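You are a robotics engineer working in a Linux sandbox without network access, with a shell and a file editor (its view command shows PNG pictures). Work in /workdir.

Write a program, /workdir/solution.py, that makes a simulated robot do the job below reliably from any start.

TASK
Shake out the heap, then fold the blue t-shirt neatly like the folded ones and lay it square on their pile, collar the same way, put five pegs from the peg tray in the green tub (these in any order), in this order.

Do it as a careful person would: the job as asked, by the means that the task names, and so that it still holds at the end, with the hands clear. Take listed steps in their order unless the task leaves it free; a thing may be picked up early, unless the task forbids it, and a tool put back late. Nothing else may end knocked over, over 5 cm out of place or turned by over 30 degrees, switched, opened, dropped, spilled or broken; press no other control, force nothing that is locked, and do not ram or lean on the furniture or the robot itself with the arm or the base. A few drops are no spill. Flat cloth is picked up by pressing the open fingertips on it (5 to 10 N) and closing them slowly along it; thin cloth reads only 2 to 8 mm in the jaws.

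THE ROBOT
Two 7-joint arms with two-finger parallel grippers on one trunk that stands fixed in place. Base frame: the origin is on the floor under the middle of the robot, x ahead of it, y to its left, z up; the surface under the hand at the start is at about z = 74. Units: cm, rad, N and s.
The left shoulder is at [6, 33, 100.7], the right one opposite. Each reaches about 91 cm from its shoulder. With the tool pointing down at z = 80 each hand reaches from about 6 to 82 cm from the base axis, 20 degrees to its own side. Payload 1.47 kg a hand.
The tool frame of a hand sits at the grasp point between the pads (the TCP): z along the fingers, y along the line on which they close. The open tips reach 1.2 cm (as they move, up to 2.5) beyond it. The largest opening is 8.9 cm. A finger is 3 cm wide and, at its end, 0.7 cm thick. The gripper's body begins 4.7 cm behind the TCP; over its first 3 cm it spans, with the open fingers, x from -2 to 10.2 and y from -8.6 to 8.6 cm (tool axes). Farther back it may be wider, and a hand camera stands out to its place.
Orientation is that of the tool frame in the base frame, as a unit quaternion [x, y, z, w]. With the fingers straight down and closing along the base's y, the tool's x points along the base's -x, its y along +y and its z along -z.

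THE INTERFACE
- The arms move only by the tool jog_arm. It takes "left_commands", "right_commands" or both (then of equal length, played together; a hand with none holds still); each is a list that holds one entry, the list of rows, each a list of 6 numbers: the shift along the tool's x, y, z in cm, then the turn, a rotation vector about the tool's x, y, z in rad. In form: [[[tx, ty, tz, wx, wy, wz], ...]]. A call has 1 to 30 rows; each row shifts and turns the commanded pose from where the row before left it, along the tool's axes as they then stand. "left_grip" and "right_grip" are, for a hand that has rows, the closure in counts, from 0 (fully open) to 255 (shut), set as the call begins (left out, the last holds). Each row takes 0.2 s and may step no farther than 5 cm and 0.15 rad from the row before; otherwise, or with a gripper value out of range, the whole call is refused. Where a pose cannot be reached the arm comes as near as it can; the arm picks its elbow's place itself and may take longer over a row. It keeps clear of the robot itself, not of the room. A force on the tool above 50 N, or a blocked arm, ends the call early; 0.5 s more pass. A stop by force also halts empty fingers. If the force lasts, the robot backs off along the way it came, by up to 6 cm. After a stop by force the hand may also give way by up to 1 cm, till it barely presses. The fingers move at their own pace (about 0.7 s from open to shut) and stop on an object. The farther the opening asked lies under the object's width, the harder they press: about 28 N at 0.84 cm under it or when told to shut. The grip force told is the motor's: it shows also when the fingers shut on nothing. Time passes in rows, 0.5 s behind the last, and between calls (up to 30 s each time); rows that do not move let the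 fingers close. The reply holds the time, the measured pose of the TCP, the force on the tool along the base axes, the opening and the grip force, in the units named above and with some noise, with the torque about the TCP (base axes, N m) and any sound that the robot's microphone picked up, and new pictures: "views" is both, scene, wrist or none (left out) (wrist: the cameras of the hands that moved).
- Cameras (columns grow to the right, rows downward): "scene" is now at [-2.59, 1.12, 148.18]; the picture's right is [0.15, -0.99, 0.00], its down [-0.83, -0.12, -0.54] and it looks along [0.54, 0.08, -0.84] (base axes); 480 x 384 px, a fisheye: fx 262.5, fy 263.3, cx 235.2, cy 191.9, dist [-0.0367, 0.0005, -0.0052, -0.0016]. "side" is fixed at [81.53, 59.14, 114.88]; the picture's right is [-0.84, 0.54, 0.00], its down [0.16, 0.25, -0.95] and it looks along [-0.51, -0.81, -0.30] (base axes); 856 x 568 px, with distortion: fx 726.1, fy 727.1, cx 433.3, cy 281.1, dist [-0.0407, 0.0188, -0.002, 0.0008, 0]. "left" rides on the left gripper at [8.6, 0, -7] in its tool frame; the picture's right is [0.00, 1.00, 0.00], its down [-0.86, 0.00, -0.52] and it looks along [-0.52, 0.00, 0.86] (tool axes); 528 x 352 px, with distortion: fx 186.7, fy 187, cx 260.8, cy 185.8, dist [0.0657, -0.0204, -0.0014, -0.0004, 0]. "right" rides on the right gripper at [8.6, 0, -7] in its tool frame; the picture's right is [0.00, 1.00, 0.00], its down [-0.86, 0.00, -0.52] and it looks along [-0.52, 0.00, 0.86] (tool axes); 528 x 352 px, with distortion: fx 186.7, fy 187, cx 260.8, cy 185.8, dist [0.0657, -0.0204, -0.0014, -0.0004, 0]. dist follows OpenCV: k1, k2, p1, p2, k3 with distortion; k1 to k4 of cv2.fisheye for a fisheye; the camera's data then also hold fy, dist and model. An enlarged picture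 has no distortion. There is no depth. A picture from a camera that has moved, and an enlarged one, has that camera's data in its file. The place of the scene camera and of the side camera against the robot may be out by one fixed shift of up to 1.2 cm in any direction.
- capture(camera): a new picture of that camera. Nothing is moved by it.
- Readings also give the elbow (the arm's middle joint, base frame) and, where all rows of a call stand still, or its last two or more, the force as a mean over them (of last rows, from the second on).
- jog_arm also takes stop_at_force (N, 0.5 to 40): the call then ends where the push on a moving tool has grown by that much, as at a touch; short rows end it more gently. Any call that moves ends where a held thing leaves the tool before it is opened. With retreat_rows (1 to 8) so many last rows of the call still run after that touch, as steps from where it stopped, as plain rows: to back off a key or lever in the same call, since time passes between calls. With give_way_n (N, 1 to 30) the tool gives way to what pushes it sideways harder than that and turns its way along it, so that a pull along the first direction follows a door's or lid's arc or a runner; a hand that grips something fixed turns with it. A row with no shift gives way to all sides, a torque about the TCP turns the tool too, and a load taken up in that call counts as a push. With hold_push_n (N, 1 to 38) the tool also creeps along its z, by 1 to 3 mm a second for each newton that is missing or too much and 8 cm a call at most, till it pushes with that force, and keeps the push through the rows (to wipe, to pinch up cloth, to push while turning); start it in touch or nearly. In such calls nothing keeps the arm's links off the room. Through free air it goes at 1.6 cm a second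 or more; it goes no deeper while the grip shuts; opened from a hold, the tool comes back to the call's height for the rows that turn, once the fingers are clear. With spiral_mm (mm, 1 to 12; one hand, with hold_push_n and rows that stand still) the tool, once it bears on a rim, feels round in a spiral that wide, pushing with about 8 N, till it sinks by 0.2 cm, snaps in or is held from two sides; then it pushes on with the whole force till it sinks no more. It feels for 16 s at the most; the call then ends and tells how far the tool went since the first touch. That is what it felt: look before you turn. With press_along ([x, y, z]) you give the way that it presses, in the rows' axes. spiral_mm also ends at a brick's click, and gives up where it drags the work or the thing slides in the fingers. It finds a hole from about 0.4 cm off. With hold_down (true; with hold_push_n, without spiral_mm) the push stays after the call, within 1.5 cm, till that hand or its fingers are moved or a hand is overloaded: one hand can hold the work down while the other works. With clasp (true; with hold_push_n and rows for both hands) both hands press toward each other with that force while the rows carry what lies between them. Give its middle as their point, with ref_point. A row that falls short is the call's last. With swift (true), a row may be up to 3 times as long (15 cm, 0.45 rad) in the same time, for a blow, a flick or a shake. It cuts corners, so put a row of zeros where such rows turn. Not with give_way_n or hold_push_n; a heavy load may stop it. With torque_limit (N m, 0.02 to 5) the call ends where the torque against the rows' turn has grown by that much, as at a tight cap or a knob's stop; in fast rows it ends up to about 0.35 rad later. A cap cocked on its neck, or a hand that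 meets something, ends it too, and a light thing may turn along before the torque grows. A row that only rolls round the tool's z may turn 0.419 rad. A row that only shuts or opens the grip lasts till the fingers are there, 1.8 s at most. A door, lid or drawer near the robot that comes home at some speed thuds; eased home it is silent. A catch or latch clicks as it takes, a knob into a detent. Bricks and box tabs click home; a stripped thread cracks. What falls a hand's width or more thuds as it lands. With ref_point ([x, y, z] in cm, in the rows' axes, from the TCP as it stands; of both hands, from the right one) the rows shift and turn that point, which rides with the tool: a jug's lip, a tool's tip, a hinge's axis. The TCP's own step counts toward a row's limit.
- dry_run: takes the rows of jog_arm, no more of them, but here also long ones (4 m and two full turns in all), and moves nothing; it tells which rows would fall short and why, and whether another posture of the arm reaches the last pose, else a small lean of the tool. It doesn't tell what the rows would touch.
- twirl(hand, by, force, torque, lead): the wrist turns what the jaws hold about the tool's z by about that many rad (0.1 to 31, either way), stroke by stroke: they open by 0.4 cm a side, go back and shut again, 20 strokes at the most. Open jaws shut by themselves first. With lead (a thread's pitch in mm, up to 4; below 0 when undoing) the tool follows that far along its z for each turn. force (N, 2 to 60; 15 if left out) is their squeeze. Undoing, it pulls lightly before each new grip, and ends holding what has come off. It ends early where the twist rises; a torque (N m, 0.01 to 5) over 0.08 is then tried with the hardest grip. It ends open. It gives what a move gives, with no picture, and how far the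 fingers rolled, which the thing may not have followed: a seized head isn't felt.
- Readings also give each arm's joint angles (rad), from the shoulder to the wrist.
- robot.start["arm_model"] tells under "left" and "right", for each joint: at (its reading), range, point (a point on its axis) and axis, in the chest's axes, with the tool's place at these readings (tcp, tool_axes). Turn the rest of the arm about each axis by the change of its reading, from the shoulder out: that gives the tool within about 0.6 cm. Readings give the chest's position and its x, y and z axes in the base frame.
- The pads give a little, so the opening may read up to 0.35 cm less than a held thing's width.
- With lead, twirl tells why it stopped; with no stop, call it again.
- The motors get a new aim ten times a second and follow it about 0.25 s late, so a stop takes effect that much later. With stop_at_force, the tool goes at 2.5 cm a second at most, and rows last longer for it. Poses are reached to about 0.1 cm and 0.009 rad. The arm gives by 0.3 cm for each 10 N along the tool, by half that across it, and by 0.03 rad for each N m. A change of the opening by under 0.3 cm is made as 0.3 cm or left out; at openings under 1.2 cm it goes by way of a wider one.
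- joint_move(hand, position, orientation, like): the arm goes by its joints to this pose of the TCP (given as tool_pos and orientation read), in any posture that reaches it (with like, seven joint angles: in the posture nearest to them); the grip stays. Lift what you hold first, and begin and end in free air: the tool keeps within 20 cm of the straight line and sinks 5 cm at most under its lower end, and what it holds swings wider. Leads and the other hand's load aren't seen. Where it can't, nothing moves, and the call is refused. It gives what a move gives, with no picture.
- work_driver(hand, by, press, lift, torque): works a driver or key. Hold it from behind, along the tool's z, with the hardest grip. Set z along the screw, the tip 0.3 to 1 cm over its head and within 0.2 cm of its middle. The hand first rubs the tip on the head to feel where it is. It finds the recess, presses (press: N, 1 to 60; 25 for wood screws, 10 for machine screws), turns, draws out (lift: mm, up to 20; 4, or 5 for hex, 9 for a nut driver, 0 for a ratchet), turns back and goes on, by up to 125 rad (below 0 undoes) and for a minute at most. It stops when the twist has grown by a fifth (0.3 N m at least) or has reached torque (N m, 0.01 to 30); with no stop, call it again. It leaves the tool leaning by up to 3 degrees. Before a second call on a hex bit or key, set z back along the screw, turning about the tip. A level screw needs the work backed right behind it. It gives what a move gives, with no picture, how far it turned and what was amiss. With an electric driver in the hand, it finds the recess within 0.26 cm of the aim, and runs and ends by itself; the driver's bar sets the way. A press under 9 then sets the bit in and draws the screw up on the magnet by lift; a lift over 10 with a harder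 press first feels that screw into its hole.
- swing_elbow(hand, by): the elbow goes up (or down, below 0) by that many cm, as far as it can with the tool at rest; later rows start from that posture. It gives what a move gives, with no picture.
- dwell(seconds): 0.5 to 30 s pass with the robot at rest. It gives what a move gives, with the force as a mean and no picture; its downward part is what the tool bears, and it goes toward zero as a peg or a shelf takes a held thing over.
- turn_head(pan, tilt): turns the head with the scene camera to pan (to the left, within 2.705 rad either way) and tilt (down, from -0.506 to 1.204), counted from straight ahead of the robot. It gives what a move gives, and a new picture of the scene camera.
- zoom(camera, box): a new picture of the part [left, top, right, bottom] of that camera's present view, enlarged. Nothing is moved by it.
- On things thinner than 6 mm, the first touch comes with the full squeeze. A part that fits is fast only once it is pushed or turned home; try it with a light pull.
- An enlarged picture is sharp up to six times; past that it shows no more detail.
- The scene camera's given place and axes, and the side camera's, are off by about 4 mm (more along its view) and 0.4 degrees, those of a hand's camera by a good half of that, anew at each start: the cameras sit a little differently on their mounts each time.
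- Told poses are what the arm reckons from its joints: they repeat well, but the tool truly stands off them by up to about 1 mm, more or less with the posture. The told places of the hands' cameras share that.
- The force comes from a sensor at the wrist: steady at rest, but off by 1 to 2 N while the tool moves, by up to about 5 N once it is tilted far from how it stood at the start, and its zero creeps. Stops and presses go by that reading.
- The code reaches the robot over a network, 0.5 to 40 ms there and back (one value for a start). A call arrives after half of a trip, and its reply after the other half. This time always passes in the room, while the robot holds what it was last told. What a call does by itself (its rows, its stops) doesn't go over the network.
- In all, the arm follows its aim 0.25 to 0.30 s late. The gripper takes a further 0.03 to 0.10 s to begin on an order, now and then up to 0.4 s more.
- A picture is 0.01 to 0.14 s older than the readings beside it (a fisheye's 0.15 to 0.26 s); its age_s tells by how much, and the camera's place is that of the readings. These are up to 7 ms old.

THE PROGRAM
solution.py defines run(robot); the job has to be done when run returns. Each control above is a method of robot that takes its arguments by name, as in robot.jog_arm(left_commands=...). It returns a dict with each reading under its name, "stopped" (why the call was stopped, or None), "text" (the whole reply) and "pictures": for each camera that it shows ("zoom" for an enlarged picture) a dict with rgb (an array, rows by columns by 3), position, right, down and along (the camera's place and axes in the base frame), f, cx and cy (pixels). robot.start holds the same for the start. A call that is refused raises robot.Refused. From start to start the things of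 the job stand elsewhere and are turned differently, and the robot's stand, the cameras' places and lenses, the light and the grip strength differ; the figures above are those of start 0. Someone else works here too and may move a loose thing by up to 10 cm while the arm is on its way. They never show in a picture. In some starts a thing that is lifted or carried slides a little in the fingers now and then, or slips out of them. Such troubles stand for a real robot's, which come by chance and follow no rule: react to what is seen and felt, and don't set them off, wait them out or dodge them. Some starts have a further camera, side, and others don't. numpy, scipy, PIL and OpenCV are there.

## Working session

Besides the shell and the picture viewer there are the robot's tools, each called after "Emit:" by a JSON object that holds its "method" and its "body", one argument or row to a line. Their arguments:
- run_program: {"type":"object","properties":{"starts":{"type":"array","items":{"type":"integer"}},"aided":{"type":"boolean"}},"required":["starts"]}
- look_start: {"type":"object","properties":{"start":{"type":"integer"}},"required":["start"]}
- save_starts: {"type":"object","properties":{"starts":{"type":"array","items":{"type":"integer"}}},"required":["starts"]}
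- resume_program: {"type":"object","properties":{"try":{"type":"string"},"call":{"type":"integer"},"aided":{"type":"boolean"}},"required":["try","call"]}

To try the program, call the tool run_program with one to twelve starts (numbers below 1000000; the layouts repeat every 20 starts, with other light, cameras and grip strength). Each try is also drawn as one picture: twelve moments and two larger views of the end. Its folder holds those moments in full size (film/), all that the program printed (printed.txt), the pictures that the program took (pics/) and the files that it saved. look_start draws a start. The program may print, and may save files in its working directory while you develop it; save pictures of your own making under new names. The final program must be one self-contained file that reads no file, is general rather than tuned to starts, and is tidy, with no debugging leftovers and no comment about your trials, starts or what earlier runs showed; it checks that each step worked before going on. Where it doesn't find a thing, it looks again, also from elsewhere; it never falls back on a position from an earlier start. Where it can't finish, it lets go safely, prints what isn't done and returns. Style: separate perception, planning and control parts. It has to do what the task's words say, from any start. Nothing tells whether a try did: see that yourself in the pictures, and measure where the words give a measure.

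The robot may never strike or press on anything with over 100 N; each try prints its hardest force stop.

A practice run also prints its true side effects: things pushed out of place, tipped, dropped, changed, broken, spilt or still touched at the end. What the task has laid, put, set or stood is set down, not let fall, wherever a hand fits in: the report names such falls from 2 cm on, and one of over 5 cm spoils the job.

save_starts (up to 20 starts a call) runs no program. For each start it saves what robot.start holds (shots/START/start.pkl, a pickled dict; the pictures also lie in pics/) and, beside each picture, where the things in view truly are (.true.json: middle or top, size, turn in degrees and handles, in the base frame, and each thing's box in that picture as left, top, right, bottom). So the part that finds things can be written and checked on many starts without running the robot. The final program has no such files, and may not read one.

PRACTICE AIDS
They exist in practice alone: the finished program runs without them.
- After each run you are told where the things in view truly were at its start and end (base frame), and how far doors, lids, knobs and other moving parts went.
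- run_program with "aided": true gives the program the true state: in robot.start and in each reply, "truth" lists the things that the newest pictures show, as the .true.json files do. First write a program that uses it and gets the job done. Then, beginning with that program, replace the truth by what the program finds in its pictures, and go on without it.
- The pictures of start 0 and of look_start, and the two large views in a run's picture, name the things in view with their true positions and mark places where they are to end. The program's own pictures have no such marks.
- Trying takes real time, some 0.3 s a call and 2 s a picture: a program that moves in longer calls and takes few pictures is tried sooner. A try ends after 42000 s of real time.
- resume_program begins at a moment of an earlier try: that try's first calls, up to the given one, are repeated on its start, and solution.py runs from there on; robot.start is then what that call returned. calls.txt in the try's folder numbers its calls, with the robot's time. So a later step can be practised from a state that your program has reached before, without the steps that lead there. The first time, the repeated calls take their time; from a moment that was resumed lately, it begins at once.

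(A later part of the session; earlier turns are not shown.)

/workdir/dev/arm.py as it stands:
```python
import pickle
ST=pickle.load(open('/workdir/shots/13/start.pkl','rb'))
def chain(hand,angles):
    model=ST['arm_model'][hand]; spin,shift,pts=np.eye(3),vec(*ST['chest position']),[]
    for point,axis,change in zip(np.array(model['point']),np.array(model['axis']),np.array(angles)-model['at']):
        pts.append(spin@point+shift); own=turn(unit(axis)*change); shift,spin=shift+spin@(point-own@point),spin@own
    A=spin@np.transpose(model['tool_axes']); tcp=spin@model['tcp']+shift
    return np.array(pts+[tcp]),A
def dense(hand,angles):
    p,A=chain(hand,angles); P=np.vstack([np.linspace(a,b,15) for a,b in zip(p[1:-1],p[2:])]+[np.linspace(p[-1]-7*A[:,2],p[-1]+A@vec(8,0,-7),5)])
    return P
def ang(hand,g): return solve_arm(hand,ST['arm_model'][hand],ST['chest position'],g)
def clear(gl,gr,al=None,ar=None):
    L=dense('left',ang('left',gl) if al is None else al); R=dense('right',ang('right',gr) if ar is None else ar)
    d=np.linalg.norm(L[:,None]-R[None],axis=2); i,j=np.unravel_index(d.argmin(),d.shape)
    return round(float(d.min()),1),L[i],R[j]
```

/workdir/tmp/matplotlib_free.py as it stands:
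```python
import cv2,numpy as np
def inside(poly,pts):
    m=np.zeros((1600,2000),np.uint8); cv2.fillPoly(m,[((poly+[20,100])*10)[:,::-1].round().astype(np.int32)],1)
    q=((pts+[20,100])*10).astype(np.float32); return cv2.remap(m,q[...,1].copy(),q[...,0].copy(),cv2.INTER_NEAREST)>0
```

```bash
cd /workdir && sed -n 330,644p dev/src/f_job.py
```

```text
            goal = arms.shifted(hand, 2 * outward)
            if (goal[:2] - start) @ before.u > 34 or norm(goal[:2] - SHOULDER[hand][:2]) > REACH + 2:
                break
            arms.move({hand: goal}, step=1)
            self.follow(flap)
            if (flap.shirt.at(level, 0) - start) @ before.u > 0.4:
                break
        flap.hold(hand, arms.tip(hand)[:2] + 0.5 * before.u, *arms.aims[hand][3:5])
        arms.note('sleeve out'); log('   places', flap.places)  #DEV

    def slide_right(self, flap, shift):
        """Draws the whole shirt to the right by its raised flap."""
        flat = flap.aims(1, 0)
        raised = lambda by: {hand: goal + vec(0, -by, 8, 0, 0, 0) for hand, goal in flat.items()}
        self.arms.move(raised(-3.5), raised(shift - 2.8), step=1.6)
        flap.shirt = Frame(flap.shirt.origin - [0, shift], flap.shirt.yaw)
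        self.arms.note('slid'); log('   shift', shift, 'expected', flap.shirt)  #DEV
        self.follow(flap, 5)

    def fold_side(self, cloth, frame, length, hand, offset):
        """Folds one side in, with its sleeve, at an offset from the collar's middle."""
        arms, side, outline = self.arms, SIDE[hand], frame.local(cloth.points)
        end = np.nanmin([cloth.reach(frame, 0, 1, side * 19), length + 2])
        corner = pinch_side(hand, side, frame, cloth, self.room, np.arange(end - 2.4, end - 9, -0.5),
                            yaw=frame.yaw, opening=4.4, z=TABLE + 0.3)
        arms.pinch([pinch_shoulder(OTHER[hand], side, frame, cloth, self.room, opening=4.4, lean=0.65), corner])
        flap = Flap(frame, Frame((0, side * offset), side * QUARTER), sorted((-side * 7, -side * (length - 2))), 2,
                    rest=outline[side * outline[:, 1] < 3])
        flap.hold(hand, corner.point - 1.8 * corner.outward, *corner.aim[3:5])
        self.draw_sleeve_out(flap, OTHER[hand])
        flap.slacken(0.6)
        shift = plan_slide(self.room, flap.shirt)
        if hand == "right" and shift > 1.5:
            self.slide_right(flap, shift)
        else:
            arms.move(flap.aims(0.8, 0.4), step=2.2)
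        self.turn_over(flap, corrections=5 if hand == "right" else 0)
        arms.note('side ' + hand)  #DEV
        return flap.shirt

    def fold(self, frame):
        """Folds the shirt to the size of the pile. Gives its frame."""
        length, width = self.room.pile.size + CREASE_ALLOWANCE
        frame = self.fold_across(frame, length)
        frame = self.fold_side(*self.see_folded(frame, (-18, 18)), "right", width / 2)
        cloth, frame, length = self.see_folded(frame, (-2, 19))
        first = np.nanmedian([cloth.reach(frame, 1, -1, u) for u in range(8, 34, 2)])
        if not abs(first - width / 2) < 3:
            raise Trouble("the first side did not stay folded")
        return self.fold_side(cloth, frame, length, "left", width / 2)

    # stacking

    def see_packet(self, frame):
        """The outline and the rectangle of the folded shirt."""
        cloth = self.see(TABLE + 1)
        packet = find_packet(cloth, frame)
        log('   packet', packet, 'collar', packet and find_collar(cloth, frame, 5), 'gap', packet and packet.gap(cloth.points).max())  #DEV
        if not packet or np.any(np.abs(packet.size - self.room.pile.size - [1.3, 0]) > [3, 6]):
            raise Trouble("the shirt is not folded to the size of the pile")
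        return cloth, packet

    def see_tray(self):
        room = self.room
        room.pile, room.tray = self.see_pile(room.pile, room.top + 1.5 * self.stacked)
        log('   pile', room.pile, 'tray', room.tray)  #DEV

    def slide_tray(self, grip, way):
        """Slides the linen tray, with its pile, along a way. Tells whether the fingers kept their hold on its rim."""
        arms, room = self.arms, self.room
        tray = end = room.tray
        rim = lambda frame, z: on_rim(frame, tray.size[1], grip, TABLE + z)
        holds = lambda: 0.25 < arms.opening("left") < 0.8 and arms.tip("left")[2] < TABLE + 1
        arms.take_posture(rim(tray, 15))
        arms.move(rim(tray, 3.5), jaws={"left": 2.2})
        arms.move(rim(tray, 0.55), step=2, stop_at_force=5)
        arms.still(["left"], jaws=0)
        arms.note('rim')  #DEV
        arrived = holds()
        if arrived:
            arrived = arms.move(*[rim(frame, 0.55) for frame in between([tray] + way)], step=1, stop_at_force=25) and holds()
            hand = Frame(arms.tip("left")[:2], arms.aims["left"][3])
            end = Frame(hand.at(-grip[0], -grip[1] * tray.size[1] / 2), hand.yaw)
            arms.note('slid tray'); log('   torque', arms.state['left_wrist_torque'], arrived, arms.state['stopped'])  #DEV
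        room.tray = Box(end.origin, end.yaw, tray.size)
        room.pile = Box(end.at(*tray.local(room.pile.origin)), end.yaw + room.pile.yaw - tray.yaw, room.pile.size)
        arms.still(["left"], jaws=2.2)
        arms.move(rim(end, 5), rim(end, 14))
        return arrived

    def stroke(self, grip, way):
        """Brings the linen tray to the end of a way, with a new look and a new grip where it does not follow."""
        room = self.room
        for _ in range(4):
            passed = np.argmin([norm(frame.origin - room.tray.origin) + 20 * abs(frame.yaw - room.tray.yaw) for frame in way])
            if self.slide_tray(grip, way[min(passed + 1, len(way) - 1):]):
                return
            self.see_tray()
            if norm(room.tray.origin - way[-1].origin) < 3 and abs(room.tray.yaw - way[-1].yaw) < 0.2:
                return
        raise Trouble("the linen tray did not come along")

    def bring_pile(self, cloth):
        """Brings the pile beside the folded shirt, to where both hands reach it, with its collar to the left."""
        self.see_tray()
        limit = cloth.points[:, 1].max()
        for grip, way in plan_tray_strokes(self.room, limit):
            self.strokes.append((grip, way))
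            self.stroke(grip, way)
        self.room.pile = self.see_pile(self.room.pile, self.room.top, limit + 3)[0]
        log('   pile', self.room.pile, 'tray', self.room.tray)  #DEV

    def lay_on_pile(self, places, tab, variant):
        """Lays the shirt, which hangs from its right edge, on the pile in an S: the left flap, then the rest over it."""
        arms, pile, top = self.arms, self.room.pile, self.room.top
        base, half = Frame(pile.origin, pile.yaw - np.pi), pile.size[1] / 2 + 0.25
        turning, height = -half - 1, 2 * half - tab + 1.5
        hold = lambda v, z, lag=0.3: along_edge(base, places, v, top + z, lag)
        arms.move(hold(turning + 46 - height, 46), step=2)
        arms.still(SIDE, 3)
        arms.note('above'); self.shot(top + 22)  #DEV
        arms.move(hold(turning, height), step=1.5)
        arms.note('turning'); self.shot(top + 12)  #DEV
        low = (2.2, 3.2)[variant]
        arms.move(hold(half - tab - 6, low + 6, 0.15), hold(half - tab, low, 0), step=1.5)
        arms.note('put'); self.shot(top + 3)  #DEV
        arms.release(SIDE, opening=(2.6, 4.5)[variant])
        arms.move(hold(half - tab + (3.5, 2.5)[variant], low + (2.5, 3)[variant], 0), hold(half + 2, 12, 0), step=1.2)
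        self.stacked = True

    def stack(self, frame):
        """Lifts the folded shirt by its right edge and lays it on the pile, which turns its front up."""
        self.bring_pile(self.see_packet(frame)[0])
        self.arms.park()
        arms, (cloth, packet) = self.arms, self.see_packet(frame)
        code = int(abs(arms.robot.start['right_tool_pos'][0]) * 100); deep, variant, inner = code % 2, code // 2 % 2, code // 4 % 2; log('   VARIANT deep', deep, 'release', variant, 'inner', inner)  #DEV
        opening, inset, near = (4.4, 5.6)[deep], (0.9, 1.6)[deep], (8.5, 10.5)[inner]
        length = packet.size[0]
        points = {hand: packet.at(u, inset - cloth.reach(packet, 1, -1, u, 1.5))
                  for hand, u in (("left", near - length / 2), ("right", length / 2 - 3))}
        if np.isnan(list(points.values())).any():
            raise Trouble("the folded shirt's edge is not in sight")
        edge = Frame(points["left"], bearing(points["right"] - points["left"]))
        base = Frame(edge.at(edge.local(packet.origin)[0], 0), edge.yaw)
        places = {hand: base.local(point)[0] for hand, point in points.items()}
        arms.pinch([Pinch(hand, point, -base.v, base.yaw, opening, z=TABLE + 0.5) for hand, point in points.items()])
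        arms.move(along_edge(base, places, 2, TABLE + 7), along_edge(Frame(base.at(-2, 11), -0.3), places, 0, TABLE + 25),
                  along_edge(Frame((46, base.origin[1] + 22), -1), places, 0, TABLE + 47, 0.15), step=2)
        arms.note('packet hang'); self.shot(TABLE + 25)  #DEV
        self.lay_on_pile(places, inset + opening / 2, variant)
        self.record('released')  #DEV
        pile = self.room.pile; base = Frame(pile.origin, pile.yaw - np.pi); v = pile.size[1] / 2 - inset  #DEV
        again = [Pinch(hand, base.at(places[hand], v), base.v, base.yaw, opening, z=self.room.top + 0.5) for hand in SIDE]  #DEV
        if abs(again[1].aim[3] - base.yaw) > 0.5: again[1].aim = aim(again[1].point, self.room.top + 0.5, base.yaw, 0, -0.6 * again[1].lean)  #DEV
        arms.pinch(again)  #DEV
        arms.move(along_edge(base, places, v - 2, self.room.top + 7, 0.1), along_edge(base, places, -8, self.room.top + 26, 0.3), step=2)  #DEV
        self.lay_on_pile(places, inset + opening / 2, 1 - variant); self.record('relaid')  #DEV

    def shot(self, z):  #DEV
        arms = self.arms; c = (arms.tip('left') + arms.tip('right')) / 2; h = max(c[2] - z, 6)  #DEV
        p = arms.view.project(np.array([(c[0] + a, c[1] + b, z + d) for a in (-22, 8) for b in (-22, 26) for d in (-h, h)]))  #DEV
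        arms.call('zoom', camera='scene', box=[int(x) for x in np.r_[np.clip(p.min(0), 0, (480, 384)), np.clip(p.max(0), 0, (480, 384))]])  #DEV
        with suppress(arms.robot.Refused): arms.call('capture', camera='side')  #DEV
    def record(self, tag):  #DEV
        arms, pile = self.arms, self.room.pile; self.overhang()  #DEV
        arms.zoom(Box(pile.origin, 0, (50, 46)).corners()); arms.note(tag); log('     ', arms.truth(), [t for t in arms.reply.get('truth', []) if 'folded' in t['name']][:1])  #DEV
        with suppress(arms.robot.Refused): arms.call('capture', camera='side')  #DEV
    def overhang(self):
        """How far the shirt reaches beyond the pile, seen from above the far end and from above the near half."""
        arms, pile, top = self.arms, self.room.pile, self.room.top
        arms.lift(SIDE)
        arms.park(["right"])
        arms.still(["left"], jaws=8)
        beyond = []
        for u, edges in ((9, [0, 1, 3]), (-11, [1, 2, 3])):
            arms.take_posture({"left": aim(pile.at(u, 0), top + 27, pile.yaw)})
            stack = find_pile(arms.capture("left"), top + 2, window(pile.origin, 32))
            if not stack:
                return np.inf
            local = pile.local(stack.outline)
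            beyond += [np.r_[local.max(0) - pile.size / 2, -local.min(0) - pile.size / 2][edges]]
        log('   STACK far,left,right / left,near,right', *beyond)  #DEV
        return float(np.max(beyond))

    def clear_tray(self):
        """Lifts the shirt away from the linen tray, or off the pile, and sets it down in the middle."""
        pinch = self.pinch_anywhere()
        self.arms.pinch([pinch])
        self.stacked = False
        self.arms.move({pinch.hand: self.arms.shifted(pinch.hand, z=12)},
                       {pinch.hand: aim(self.middle.at(22, 18 * (pinch.hand == "left")), TABLE + 62)})
        self.let_go()

    def return_tray(self):
        while self.strokes:
            grip, way = self.strokes[-1]
            self.stroke(grip, way[::-1])
            self.strokes.pop()
        self.arms.park()

    # pegs

    def loose_peg(self, picture, box):
        """Of the pegs that are not in the tub, the one nearest to the middle of a window."""
        pegs = [peg for peg in find_pegs(picture, box, 0.1 if box[1] - box[0] < 50 else 0.2)
                if self.room.tub.gap(peg.origin) > 0]
        return min(pegs, key=lambda peg: norm(peg.origin - [np.mean(box[:2]), np.mean(box[2:])]), default=None)

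    def move_peg(self, guess, slot):
        """Puts the loose peg that is nearest to a guess in the tub. Tells whether it got there."""
        arms, room = self.arms, self.room
        peg = self.home_in("right", self.loose_peg, "a peg", guess, TABLE + 12, tolerance=1.2)[0]
        arms.move({"right": aim(peg.origin, TABLE + 3.5, peg.yaw)}, jaws={"right": 3.2})
        arms.move({"right": aim(peg.origin, TABLE + 0.8, peg.yaw)}, step=1.5, stop_at_force=6)
        if arms.tip("right")[2] < TABLE + 1.6:
            arms.still(["right"], jaws=0.8)
        arms.note('peg')  #DEV
        if not 1.1 < arms.opening("right") < 2.3:
            arms.still(["right"], jaws=3.2)
            return False
        arms.holding.add("right")
        room.tub = self.home_in("right", find_tub, "the tub", room.tub, TABLE + 13)[0]
        place = lambda z: {"right": aim(room.tub.at(0, slot), z, room.tub.yaw)}
        arms.move(place(TABLE + 5))
        arms.move(place(TABLE + 0.8), step=1.5, stop_at_force=3)
        arrived = arms.opening("right") > 1.1
        arms.note('in tub')  #DEV
        arms.release(["right"], opening=2.6)
        arms.lift(["right"])
        return arrived

    def put_pegs(self):
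        """Gives the number of pegs that are in the tub."""
        done = 0
        for _ in range(3 * PEGS):
            if done == PEGS:
                break
            tray = self.room.peg_tray
            guess = Box(tray.at(0, 8 - 4 * done), tray.yaw, (7, 2))
            try:
                done += self.move_peg(guess, (-2.6, 2.6, 0, -1.3, 1.3)[done])
            except Trouble:
                log('TROUBLE peg', sys.exc_info()[1])  #DEV
                self.let_go()
        self.arms.park()
        return done

    # the whole

    def let_go(self):
        """Sets down what the hands still hold, in the middle of the table, and puts them aside."""
        arms = self.arms
        for _ in range(3):
            try:
                arms.holding = {hand for hand in arms.holding if 0.1 < arms.opening(hand) < 2.3}
                empty = set(SIDE) - arms.holding
                if empty:
                    arms.release(empty, opening=3)
                    arms.park(empty)
                if any(arms.tip(hand)[2] > TABLE + 4 for hand in arms.holding):
                    half = min(arms.span() / 2, 14) if len(arms.holding) == 2 else 0
                    z = max(arms.tip(hand)[2] for hand in arms.holding)
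                    for u, height in ((22, max(z, TABLE + 20)), (40, TABLE + 16), (44, TABLE + 3)):
                        aims = abreast(self.middle, u, half, height)
                        arms.move({hand: np.r_[aims[hand][:3], arms.aims[hand][3], 0, 0] for hand in arms.holding})
                if arms.holding:
                    arms.release(arms.holding, opening=3)
                return arms.park()
            except Trouble:
                log('TROUBLE let_go', sys.exc_info()[1])  #DEV
                continue

    def shirt(self):
        """Shakes out, folds and stacks the shirt, and begins anew if that goes wrong. Gives what is amiss, if anything."""
        amiss = None
        for _ in range(5):
            if time.time() - _T0 > 3000: break  #DEV
            if self.arms.state["clock"] > LAST_ATTEMPT:
                break
            try:
                if self.strokes:
                    self.clear_tray()
                    self.return_tray()
                self.stack(self.fold(self.spread()))
                return None  #DEV
                if self.overhang() <= OVERHANG:
                    return None
                amiss = "the shirt does not lie square on the pile"
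            except Trouble as trouble:
                amiss = str(trouble)
                log('TROUBLE', amiss); self.arms.note('trouble'); self.arms.call('capture', camera='scene')  #DEV
                self.let_go()
        return amiss


def run(robot):
    job = Job(robot)
    try:
        job.survey()
        amiss = job.shirt()
        job.return_tray()
        if amiss:
            print("Not done:", amiss)
        if job.strokes:
            print("Not done: the linen tray is not back in its place")
        if not job.stacked:
            print("Not done: the shirt is not on the pile, and so the pegs are left in their tray")
        elif job.put_pegs() < PEGS:
            print("Not done: not all pegs are in the tub")
    except Trouble as trouble:
        job.let_go()
        print("Not done:", trouble)
    except Exception:  #DEV
        import traceback; log(traceback.format_exc()); print(traceback.format_exc())  #DEV
    job.arms.note('end')  #DEV
```

```bash
cd /workdir; cat dev/fake.py; cat dev/ed.py; cat dev/build.sh; ls runs | tail -30; nproc; free -g
```

```text
# kinematic fake robot with painted pictures: only to catch typos / logic slips
import sys,pickle,os,inspect
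os.chdir('/workdir/tmp'); sys.path.append('/workdir/tmp')
exec(open('/workdir/solution.py').read().replace("open('log.txt', 'w')","sys.stdout"))
from matplotlib_free import inside
HP=[(1.8, 0), (1.4, 4.5), (-0.3, 7.1), (2.0, 8.6), (6.3, 21), (14,29), (26, 26.7), (26.5, 23.3),(68, 23.3)]
PATTERN=resample(np.array([(u, -v) for u, v in HP] + HP[:0:-1]), 0.7)
class Fake:
    class Refused(Exception): pass
    def __init__(s,n):
        s.start=pickle.load(open(f'/workdir/shots/{n}/start.pkl','rb')); s.st={k:v for k,v in s.start.items() if k not in('pictures','truth')}
        s.P={h:[vec(*s.st[h+'_tool_pos']),Rotation.from_quat(s.st[h+'_orientation']).as_matrix()] for h in SIDE}
        s.pile=Box((52,60),0.05,(34,27)); s.tray=Box((52,60),0.05,(39,34)); s.pt=Box((38,-28),0.1,(15,21)); s.tub=Box((56,-26),0.1,(12,15))
        s.pegs=[Box(s.pt.at(0,8-4*i),0.1,(7.4,1.6)) for i in range(5)]
        s.cloth=Box((50,5),0.3,(26,22)).corners(); s.rows=0; s.lays=0; s.shirt=None; s.stacked=False
    def stack(s): return [f.function for f in inspect.stack()]
    def reply(s,pics={},stopped=None):
        for h in SIDE:
            s.st[h+'_tool_pos']=s.P[h][0].tolist(); s.st[h+'_orientation']=Rotation.from_matrix(s.P[h][1]).as_quat().tolist()
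            s.st[h+'_elbow']=[5,45*SIDE[h],125]
        sp=norm(s.tip('left')-s.tip('right')); ac=unit(s.tip('left')-s.tip('right')); S=s.stack()
        lim=43.5 if 'hang_by_hem' in S else 64 if 'stretch' in S else 60 if 'shake_open' in S else 41
        f=max(0,sp-lim)*0.8; s.st['left_force']=(-ac*f).tolist(); s.st['right_force']=(ac*f).tolist()
        s.st['clock']=round(s.st['clock'],1)
        return dict(s.st,pictures=pics,stopped=stopped,text='')
    def tip(s,h): return s.P[h][0]+TIP*s.P[h][1][:,2]
    def jog_arm(s,**a):
        S=s.stack(); stopped=None; n=set()
        assert set(a)<= {'left_commands','right_commands','left_grip','right_grip','stop_at_force','hold_push_n','press_along','swift','views'},a
        json.dumps(a)
        for h in SIDE:
            if h+'_grip' in a:
                assert h+'_commands' in a,('grip without rows',h); g=a[h+'_grip']; assert 0<=g<=255
                o=float(np.interp(g,[0,100,120,140,245,255],[8.87,5.4,4.75,4,0.1,0]))
                if o<1:
                    o=1.56 if 'move_peg' in S else 0.5 if 'slide_tray' in S else 0 if 'survey' in S else 0.5
                    if 'move_peg' in S: s.pegs.sort(key=lambda p:norm(p.origin-s.tip(h)[:2])); print('   FAKE peg off',s.pegs[0].local(s.tip(h)[:2])); s.pegs.pop(0)
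                s.st[h+'_opening']=o
            if h+'_commands' in a:
                rows=a[h+'_commands'][0]; n.add(len(rows)); assert 1<=len(rows)<=30
                for r in rows:
                    k=3 if a.get('swift') else 1
                    assert norm(r[:3])<=5*k and norm(r[3:])<=0.15*k,r
                    H=lambda: Frame(s.tip(h)[:2],bearing(s.P[h][1][:2,0])); h0=H(); d=s.P[h][1]@vec(*r[:3]); s.P[h][0]=s.P[h][0]+d; s.P[h][1]=s.P[h][1]@turn(r[3:]); h1=H()
                    if 'slide_tray' in S and s.st[h+'_opening']<1: s.tray,s.pile=[Box(h1.at(*h0.local(b.origin)),b.yaw+wrap(h1.yaw-h0.yaw),b.size) for b in (s.tray,s.pile)]
                    if 'survey' in S and s.tip(h)[2]<78.4: s.P[h][0][2]+=78.4-s.tip(h)[2]; stopped='force'; break
        assert len(n)==1; s.st['clock']+=0.2*n.pop()+0.5
        return s.reply(stopped=stopped)
    def joint_move(s,hand,position,orientation,like):
        s.P[hand]=[vec(*position),Rotation.from_quat(orientation).as_matrix()]; s.st[hand+'_joint angles']=like; s.st['clock']+=2.5
        return s.reply()
    def script(s):
        S=s.stack(); mid=(s.tip('left')+s.tip('right'))[:2]/2
        if 'take_far_end' in S or ('take_ends' in S and s.st['clock']>45): s.cloth=Box((50,8),0.1,(44,16)).corners()
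        elif 'take_hem' in S:
            s.lays+=1
            s.cloth=Frame((104,10),np.pi).at(*PATTERN.T)
            if 'corner' in sys.argv: s.cloth=np.array([(78,30),(78,-10),(38,-6),(60,10.)])
            elif s.lays<2: s.cloth=np.array([(78,30),(78,-10),(55,-12),(38,0.),(42,24)])
        elif 'change_hands' in S: s.cloth=Frame((52.8,59),-QUARTER).at(*PATTERN.T)
        elif 'spread' in S and 'take_ends' not in S:
            yaw=wrap(bearing(s.tip('left')-s.tip('right'))-QUARTER); s.shirt=Frame(mid-52*heading(yaw),yaw); s.cloth=s.shirt.at(*PATTERN.T)
        elif 'follow' in S or 'see_folded' in S or 'see_packet' in S:
            if 'slide_right' in S: s.shirt=Frame((s.shirt.origin[0],s.tip('right')[1]+18.7),0.02)
            p=PATTERN.copy(); s.n=getattr(s,'n',0)+1; p[:,0]=np.minimum(p[:,0],{1:38,2:33.5}.get(s.n,35.1))
            if 'turn_over' in S and 'fold_side' in S: s.folds=1
            k=2 if 'see_packet' in S else getattr(s,'folds',0)
            if k>0: p[:,1]=np.maximum(p[:,1],-13.3)
            if k>1: p[:,1]=np.minimum(p[:,1],13.3)
            s.cloth=s.shirt.at(*p.T)
        elif 'overhang' in S: s.cloth=None
        if 'see_packet' in S: s.n=5
    def render(s,place,axes,f,w,h):
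        s.script()
        X,Y=np.meshgrid(np.arange(w)-w/2,np.arange(h)-h/2); D=np.stack([X/f,Y/f,np.ones_like(X)],-1)@axes
        at=lambda z:(place+D*((z-place[2])/np.minimum(D[...,2:],-1e-3)))[...,:2]
        im=np.full((h,w,3),(200,200,200),np.uint8); im[at(74)[...,0]<24]=(90,90,90)
        for b,z,c in [(s.tray,75.2,(205,200,170)),(s.pt,75.2,(205,200,170))]: im[b.gap(at(z))<0]=c
        if s.cloth is not None: im[inside(s.cloth,at(74.6))]=(50,80,150)
        for b,z,c in [(s.pile,78.1,(50,80,150)),(s.tub,80,(60,150,70))]+[(p,75.8,(220,120,40)) for p in s.pegs]: im[b.gap(at(z))<0]=c
        return dict(rgb=im,position=place.tolist(),right=axes[0].tolist(),down=axes[1].tolist(),along=axes[2].tolist(),f=f,cx=w/2,cy=h/2)
    def head(s):
        return vec(-2.6,1.1,148.2),(turn([0,0,0.15])@turn([0,0.8,0])@np.array([[0,-1,0],[0,0,-1],[1,0,0.]]).T).T
    def turn_head(s,pan,tilt): return s.reply({'scene':s.render(*s.head(),150,480,384)})
    def zoom(s,camera,box):
        assert box[2]>box[0] and box[3]>box[1]; p,A=s.head()
        d=unit(vec(((box[0]+box[2])/2-240)/150,((box[1]+box[3])/2-192)/150,1)@A); r=unit(np.cross(d,[0,0,1]))
        return s.reply({'zoom':s.render(p,np.array([r,np.cross(d,r),d]),150*560/max(box[2]-box[0],box[3]-box[1]),640,560)})
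    def capture(s,camera):
        if camera=='side': raise s.Refused()
        if camera=='scene': return s.reply()
        p,R=s.P[camera]
        return s.reply({camera:s.render(p+R@vec(8.6,0,-7),np.array([[0,1,0],[-0.86,0,-0.52],[-0.52,0,0.86]])@R.T,187,528,352)})
exec(open('/workdir/dev/arm.py').read())
_move=Arms.move
def _checked(self,*W,**k):
    for w in W:
        for h,g in w.items():
            a=ang(h,g); p,A=chain(h,a); pos,ax=tool_pose(h,g); R=np.array(ST['arm_model'][h]['range']); m=np.minimum(a-R[:,0],R[:,1]-a)
            if norm(p[-1]-pos)>0.3 or m.min()<0.15: print('   FAKE tight',h,g,round(norm(p[-1]-pos),1),'j',np.argmin(m)+1,round(m.min(),2))
    now=dict(self.aims); worst=(99,)
    for w in W:
        for t in (.34,.67,1):
            g={h:now[h]+(w.get(h,now[h])-now[h])*t for h in SIDE}; c=clear(g['left'],g['right'])
            if c[0]<worst[0]: worst=c+(g,)
        now=g
    if worst[0]<13: print('   FAKE close',worst)
    return _move(self,*W,**k)
if os.environ.get('CHECK'): Arms.move=_checked
_links=Arms.links
def _l(self):
    for h in SIDE: self.state[h+'_elbow']=chain(h,ang(h,self.aims[h]))[0][3]
    return _links(self)
Arms.links=_l
F=Fake(13)
if 'swap' in sys.argv:
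    _c=[0.04]
    def scoop_contrast(*a): return _c.pop() if _c else 0.0
run(F); print('rows',F.st['clock'],'tray',F.tray)
def sub(f,a,b):
    s=open(f).read(); assert s.count(a)==1,(f,a,s.count(a)); open(f,'w').write(s.replace(a,b))
def block(f,start,end,new):
    s=open(f).read(); i=s.index(start); j=s.index(end,i) if end else len(s); open(f,'w').write(s[:i]+new+s[j:])
A,B,C,D,E,F=['/workdir/dev/src/'+n+'.py' for n in ('a_head','b_cam','c_see','d_plan','e_ctl','f_job')]
#!/bin/bash
cd /workdir; cat dev/src/{a_head,b_cam,c_see,d_plan,e_ctl,f_job}.py > solution.py; python3 -m py_compile solution.py && echo built; date
031_start10
031_start11
031_start12
031_start13
031_start14
031_start15
031_start16
031_start17
031_start18
031_start19
031_start8
031_start9
032_start11
032_start12
032_start13
032_start14
032_start19
032_start9
033_start0
033_start1
033_start11
033_start13
033_start14
033_start2
033_start3
033_start4
033_start5
033_start6
033_start7
033_start8
2
               total        used        free      shared  buff/cache   available
Mem:               3           0           3           0           0           3
Swap:              0           0           0
```

```bash
cd /workdir && cat tmp/x1.py; cat tmp/x6.py; cat tmp/w11.py; cat tmp/w2.py; cat dev/runs.py; cat dev/off.py
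```

```text
# top views of the stack from the left wrist camera: run tag starts...
exec(open('/workdir/dev/off.py').read()); exec(open('/workdir/dev/runs.py').read())
import os
run,tag=sys.argv[1:3]; ims=[]
for k in sys.argv[3:]:
    d=f'/workdir/runs/{run}_start{k}'; T=open(d+'/log.txt').read()
    calls=[l.split() for l in open(d+'/calls.txt')]
    pc=[int(c[0]) for c in calls if len(c)>3 and c[3] in('capture','turn_head','zoom')]
    pics=[f for f in sorted(glob.glob(d+'/pics/*.png')) if not os.path.basename(f).startswith('000')]
    for m in re.finditer(r'\[(\d+) [\d.]+s \d+\] '+tag+' L',T):
        w=int(m[1]); v=nums(re.findall(r'   pile <(.*?)>',T[:m.start()])[-1]); pile=Box(v[:2],np.radians(v[2]),v[3:])
        fs=[f for c,f in zip(pc,pics) if c<w and f.endswith('left.png')][-2:]
        for f in fs:
            P=load(f); g=np.stack(np.meshgrid(np.arange(24,-24,-0.125),np.arange(20,-20,-0.125),indexing='ij'),-1)
            im=np.ascontiguousarray(P.sample(at_height(pile.at(g[...,0],g[...,1]),80.3))); im=(255*(im/255.)**0.6).astype(np.uint8)
            px=lambda u,v:(int((20-v)*8),int((24-u)*8))
            cv2.rectangle(im,px(*pile.size/2),px(*-pile.size/2),(255,0,0),1); cv2.line(im,px(24,0),px(14,0),(255,0,0),1)
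            cv2.putText(im,f's{k} {tag}',(3,378),0,0.45,(255,255,0),1); ims.append(im)
sheet(ims,6)
exec(open('/workdir/dev/off.py').read()); exec(open('/workdir/dev/runs.py').read())
import pickle
ims=[]; data=[]
for k in range(20):
    d=f'/workdir/runs/{"033" if k<8 else "030"}_start{k}'
    zs,notes=parse(d); first=[n for n in notes if n['tag']=='shut'][0]
    z=[z for z in zs if z['call']<first['call']][-1]
    cloth=Cloth(load(z['file'],z['err']),z['room'],[]); m=cloth.middle
    im=topview(z,box=(m[0]-27,m[0]+27,m[1]-27,m[1]+27),cell=0.18,marks=False)
    for p,c in zip(first['truth'],[(255,0,0),(255,120,0),(0,255,0),(0,255,255),(255,0,255)]): cv2.circle(im,z['px'](p),3,c,-1)
    h=min(SIDE,key=lambda h:first[h][2]); cv2.circle(im,z['px'](first[h]),7,(255,255,0),1)
    cv2.putText(im,str(m.round()),(3,12),0,0.4,(255,255,0),1)
    ims.append(im[:298,:298]); data.append((k,z['file'],z['err'],first['truth']))
sheet(ims,5)
exec(open('/workdir/dev/off.py').read()); exec(open('/workdir/dev/runs.py').read())
# run index starts: the index-th laid state
run=sys.argv[1]; n=int(sys.argv[2]); ims=[]
for k in map(int,sys.argv[3:]):
    zs,notes=parse(f'/workdir/runs/{run}_start{k}')
    c=[z for z in zs if z['note'] and z['note']['tag']=='laid' and z['call']-z['note']['call']<3]
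    if len(c)>n:
        z=c[n]; y=(z['note']['left'][1]+z['note']['right'][1])/2
        im=topview(z,box=(18,92,y-40,y+40),cell=0.22)
        for h in SIDE: cv2.circle(im,z['px'](z['note'][h]),6,(255,255,255),1)
        ims.append(im)
sheet([im[:336,:363] for im in ims],4)
exec(open('/workdir/dev/off.py').read()); exec(open('/workdir/dev/runs.py').read())
run=sys.argv[1]; tags=sys.argv[2].split(','); ims=[]
for k in map(int,sys.argv[3:]):
    zs,notes=parse(f'/workdir/runs/{run}_start{k}'); row=[]
    for t in tags:
        c=[z for z in zs if z['note'] and z['note']['tag']==t and z['call']-z['note']['call']<3]
        row.append(topview(c[0],box=(16,74,-30,46),cell=0.2,h=75) if c else np.zeros((290,380,3),np.uint8))
    ims+=row
sheet(ims,len(tags))
# exec after off.py: parse a run folder
import re,ast
def nums(s): return [float(x) for x in re.findall(r'-?\d+\.?\d*(?:e-?\d+)?',s)]
def parse(d):
    L=open(d+'/log.txt').read().split('\n'); notes=[]; room=None; err=np.zeros(6)
    for i,l in enumerate(L):
        m=re.match(r'\[(\d+) ([\d.]+)s \d+\] (.*?) L (\[.*?\]) ([\d.]+) (\[.*?\]) R (\[.*?\]) ([\d.]+)',l)
        if m:
            n=dict(call=int(m[1]),tag=m[3],left=vec(*nums(m[4])),right=vec(*nums(m[7])),lo=float(m[5]),ro=float(m[8]),truth=None)
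            if L[i+1].startswith('      hem'): n['truth']=np.array(nums(L[i+1].split('open')[0])).reshape(5,3)
            notes.append(n)
        if l.startswith('survey'):
            b=[Box(v[:2],np.radians(v[2]),v[3:]) for v in map(nums,re.findall(r'<(.*?)>',l)[:4])]; e=nums(l)[:2]
            room=Room(e[0],b[0],e[1],b[1],b[2],b[3])
        if l.startswith('   anchors'):
            v=nums(l)[-6:]; err=np.r_[v[:3],np.radians(v[3:])]
    calls=[l.split() for l in open(d+'/calls.txt')]; zc=[int(c[0]) for c in calls if len(c)>3 and c[3]=='zoom']
    zs=sorted(glob.glob(d+'/pics/*zoom.png')); zc=zc[len(zc)-len(zs):]; out=[]
    for c,f in zip(zc,zs):
        prev=[n for n in notes if n['call']<=c]
        out.append(dict(call=c,file=f,note=prev[-1] if prev else None,err=err,room=room,start=int(d.split('start')[-1])))
    return out,notes
def topview(z,box=(18,98,-38,52),cell=0.27,marks=True,h=74.6):
    P=Plan(load(z['file'],z['err']),h,box,cell); im=np.ascontiguousarray((255*(P.rgb[::-1,::-1]/255.)**0.62).astype(np.uint8))
    px=lambda p:(int((box[3]-p[1])/cell),int((box[1]-p[0])/cell)); z['px']=px
    n=z['note']
    if marks and n and n['truth'] is not None and z['call']-n['call']<3:
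        for p,c in zip(n['truth'],[(255,0,0),(255,120,0),(0,255,0),(0,255,255),(255,0,255)]): cv2.circle(im,px(p),3,c,-1)
    cv2.putText(im,f"s{z['start']} c{z['call']} {n['tag'] if n else ''}",(3,im.shape[0]-5),0,0.45,(255,255,0),1)
    return im
def sheet(ims,cols):
    ims=list(ims)
    while len(ims)%cols: ims.append(ims[0]*0)
    show(np.vstack([np.hstack(ims[i:i+cols]) for i in range(0,len(ims),cols)]))
import json,sys,glob
from PIL import Image
exec(open('/workdir/dev/src/a_head.py').read().replace("open('log.txt', 'w')","sys.stdout"))
for _f in ('b_cam','c_see','d_plan'):
    try: exec(open(f'/workdir/dev/src/{_f}.py').read())
    except FileNotFoundError: pass
def load(f,err=np.zeros(6)):
    d=json.load(open(f[:-4]+'.json')); d['rgb']=np.array(Image.open(f).convert('RGB')); return Picture(d,err)
def show(rgb,f='/workdir/tmp/a.png'): Image.fromarray(rgb).save(f)
```

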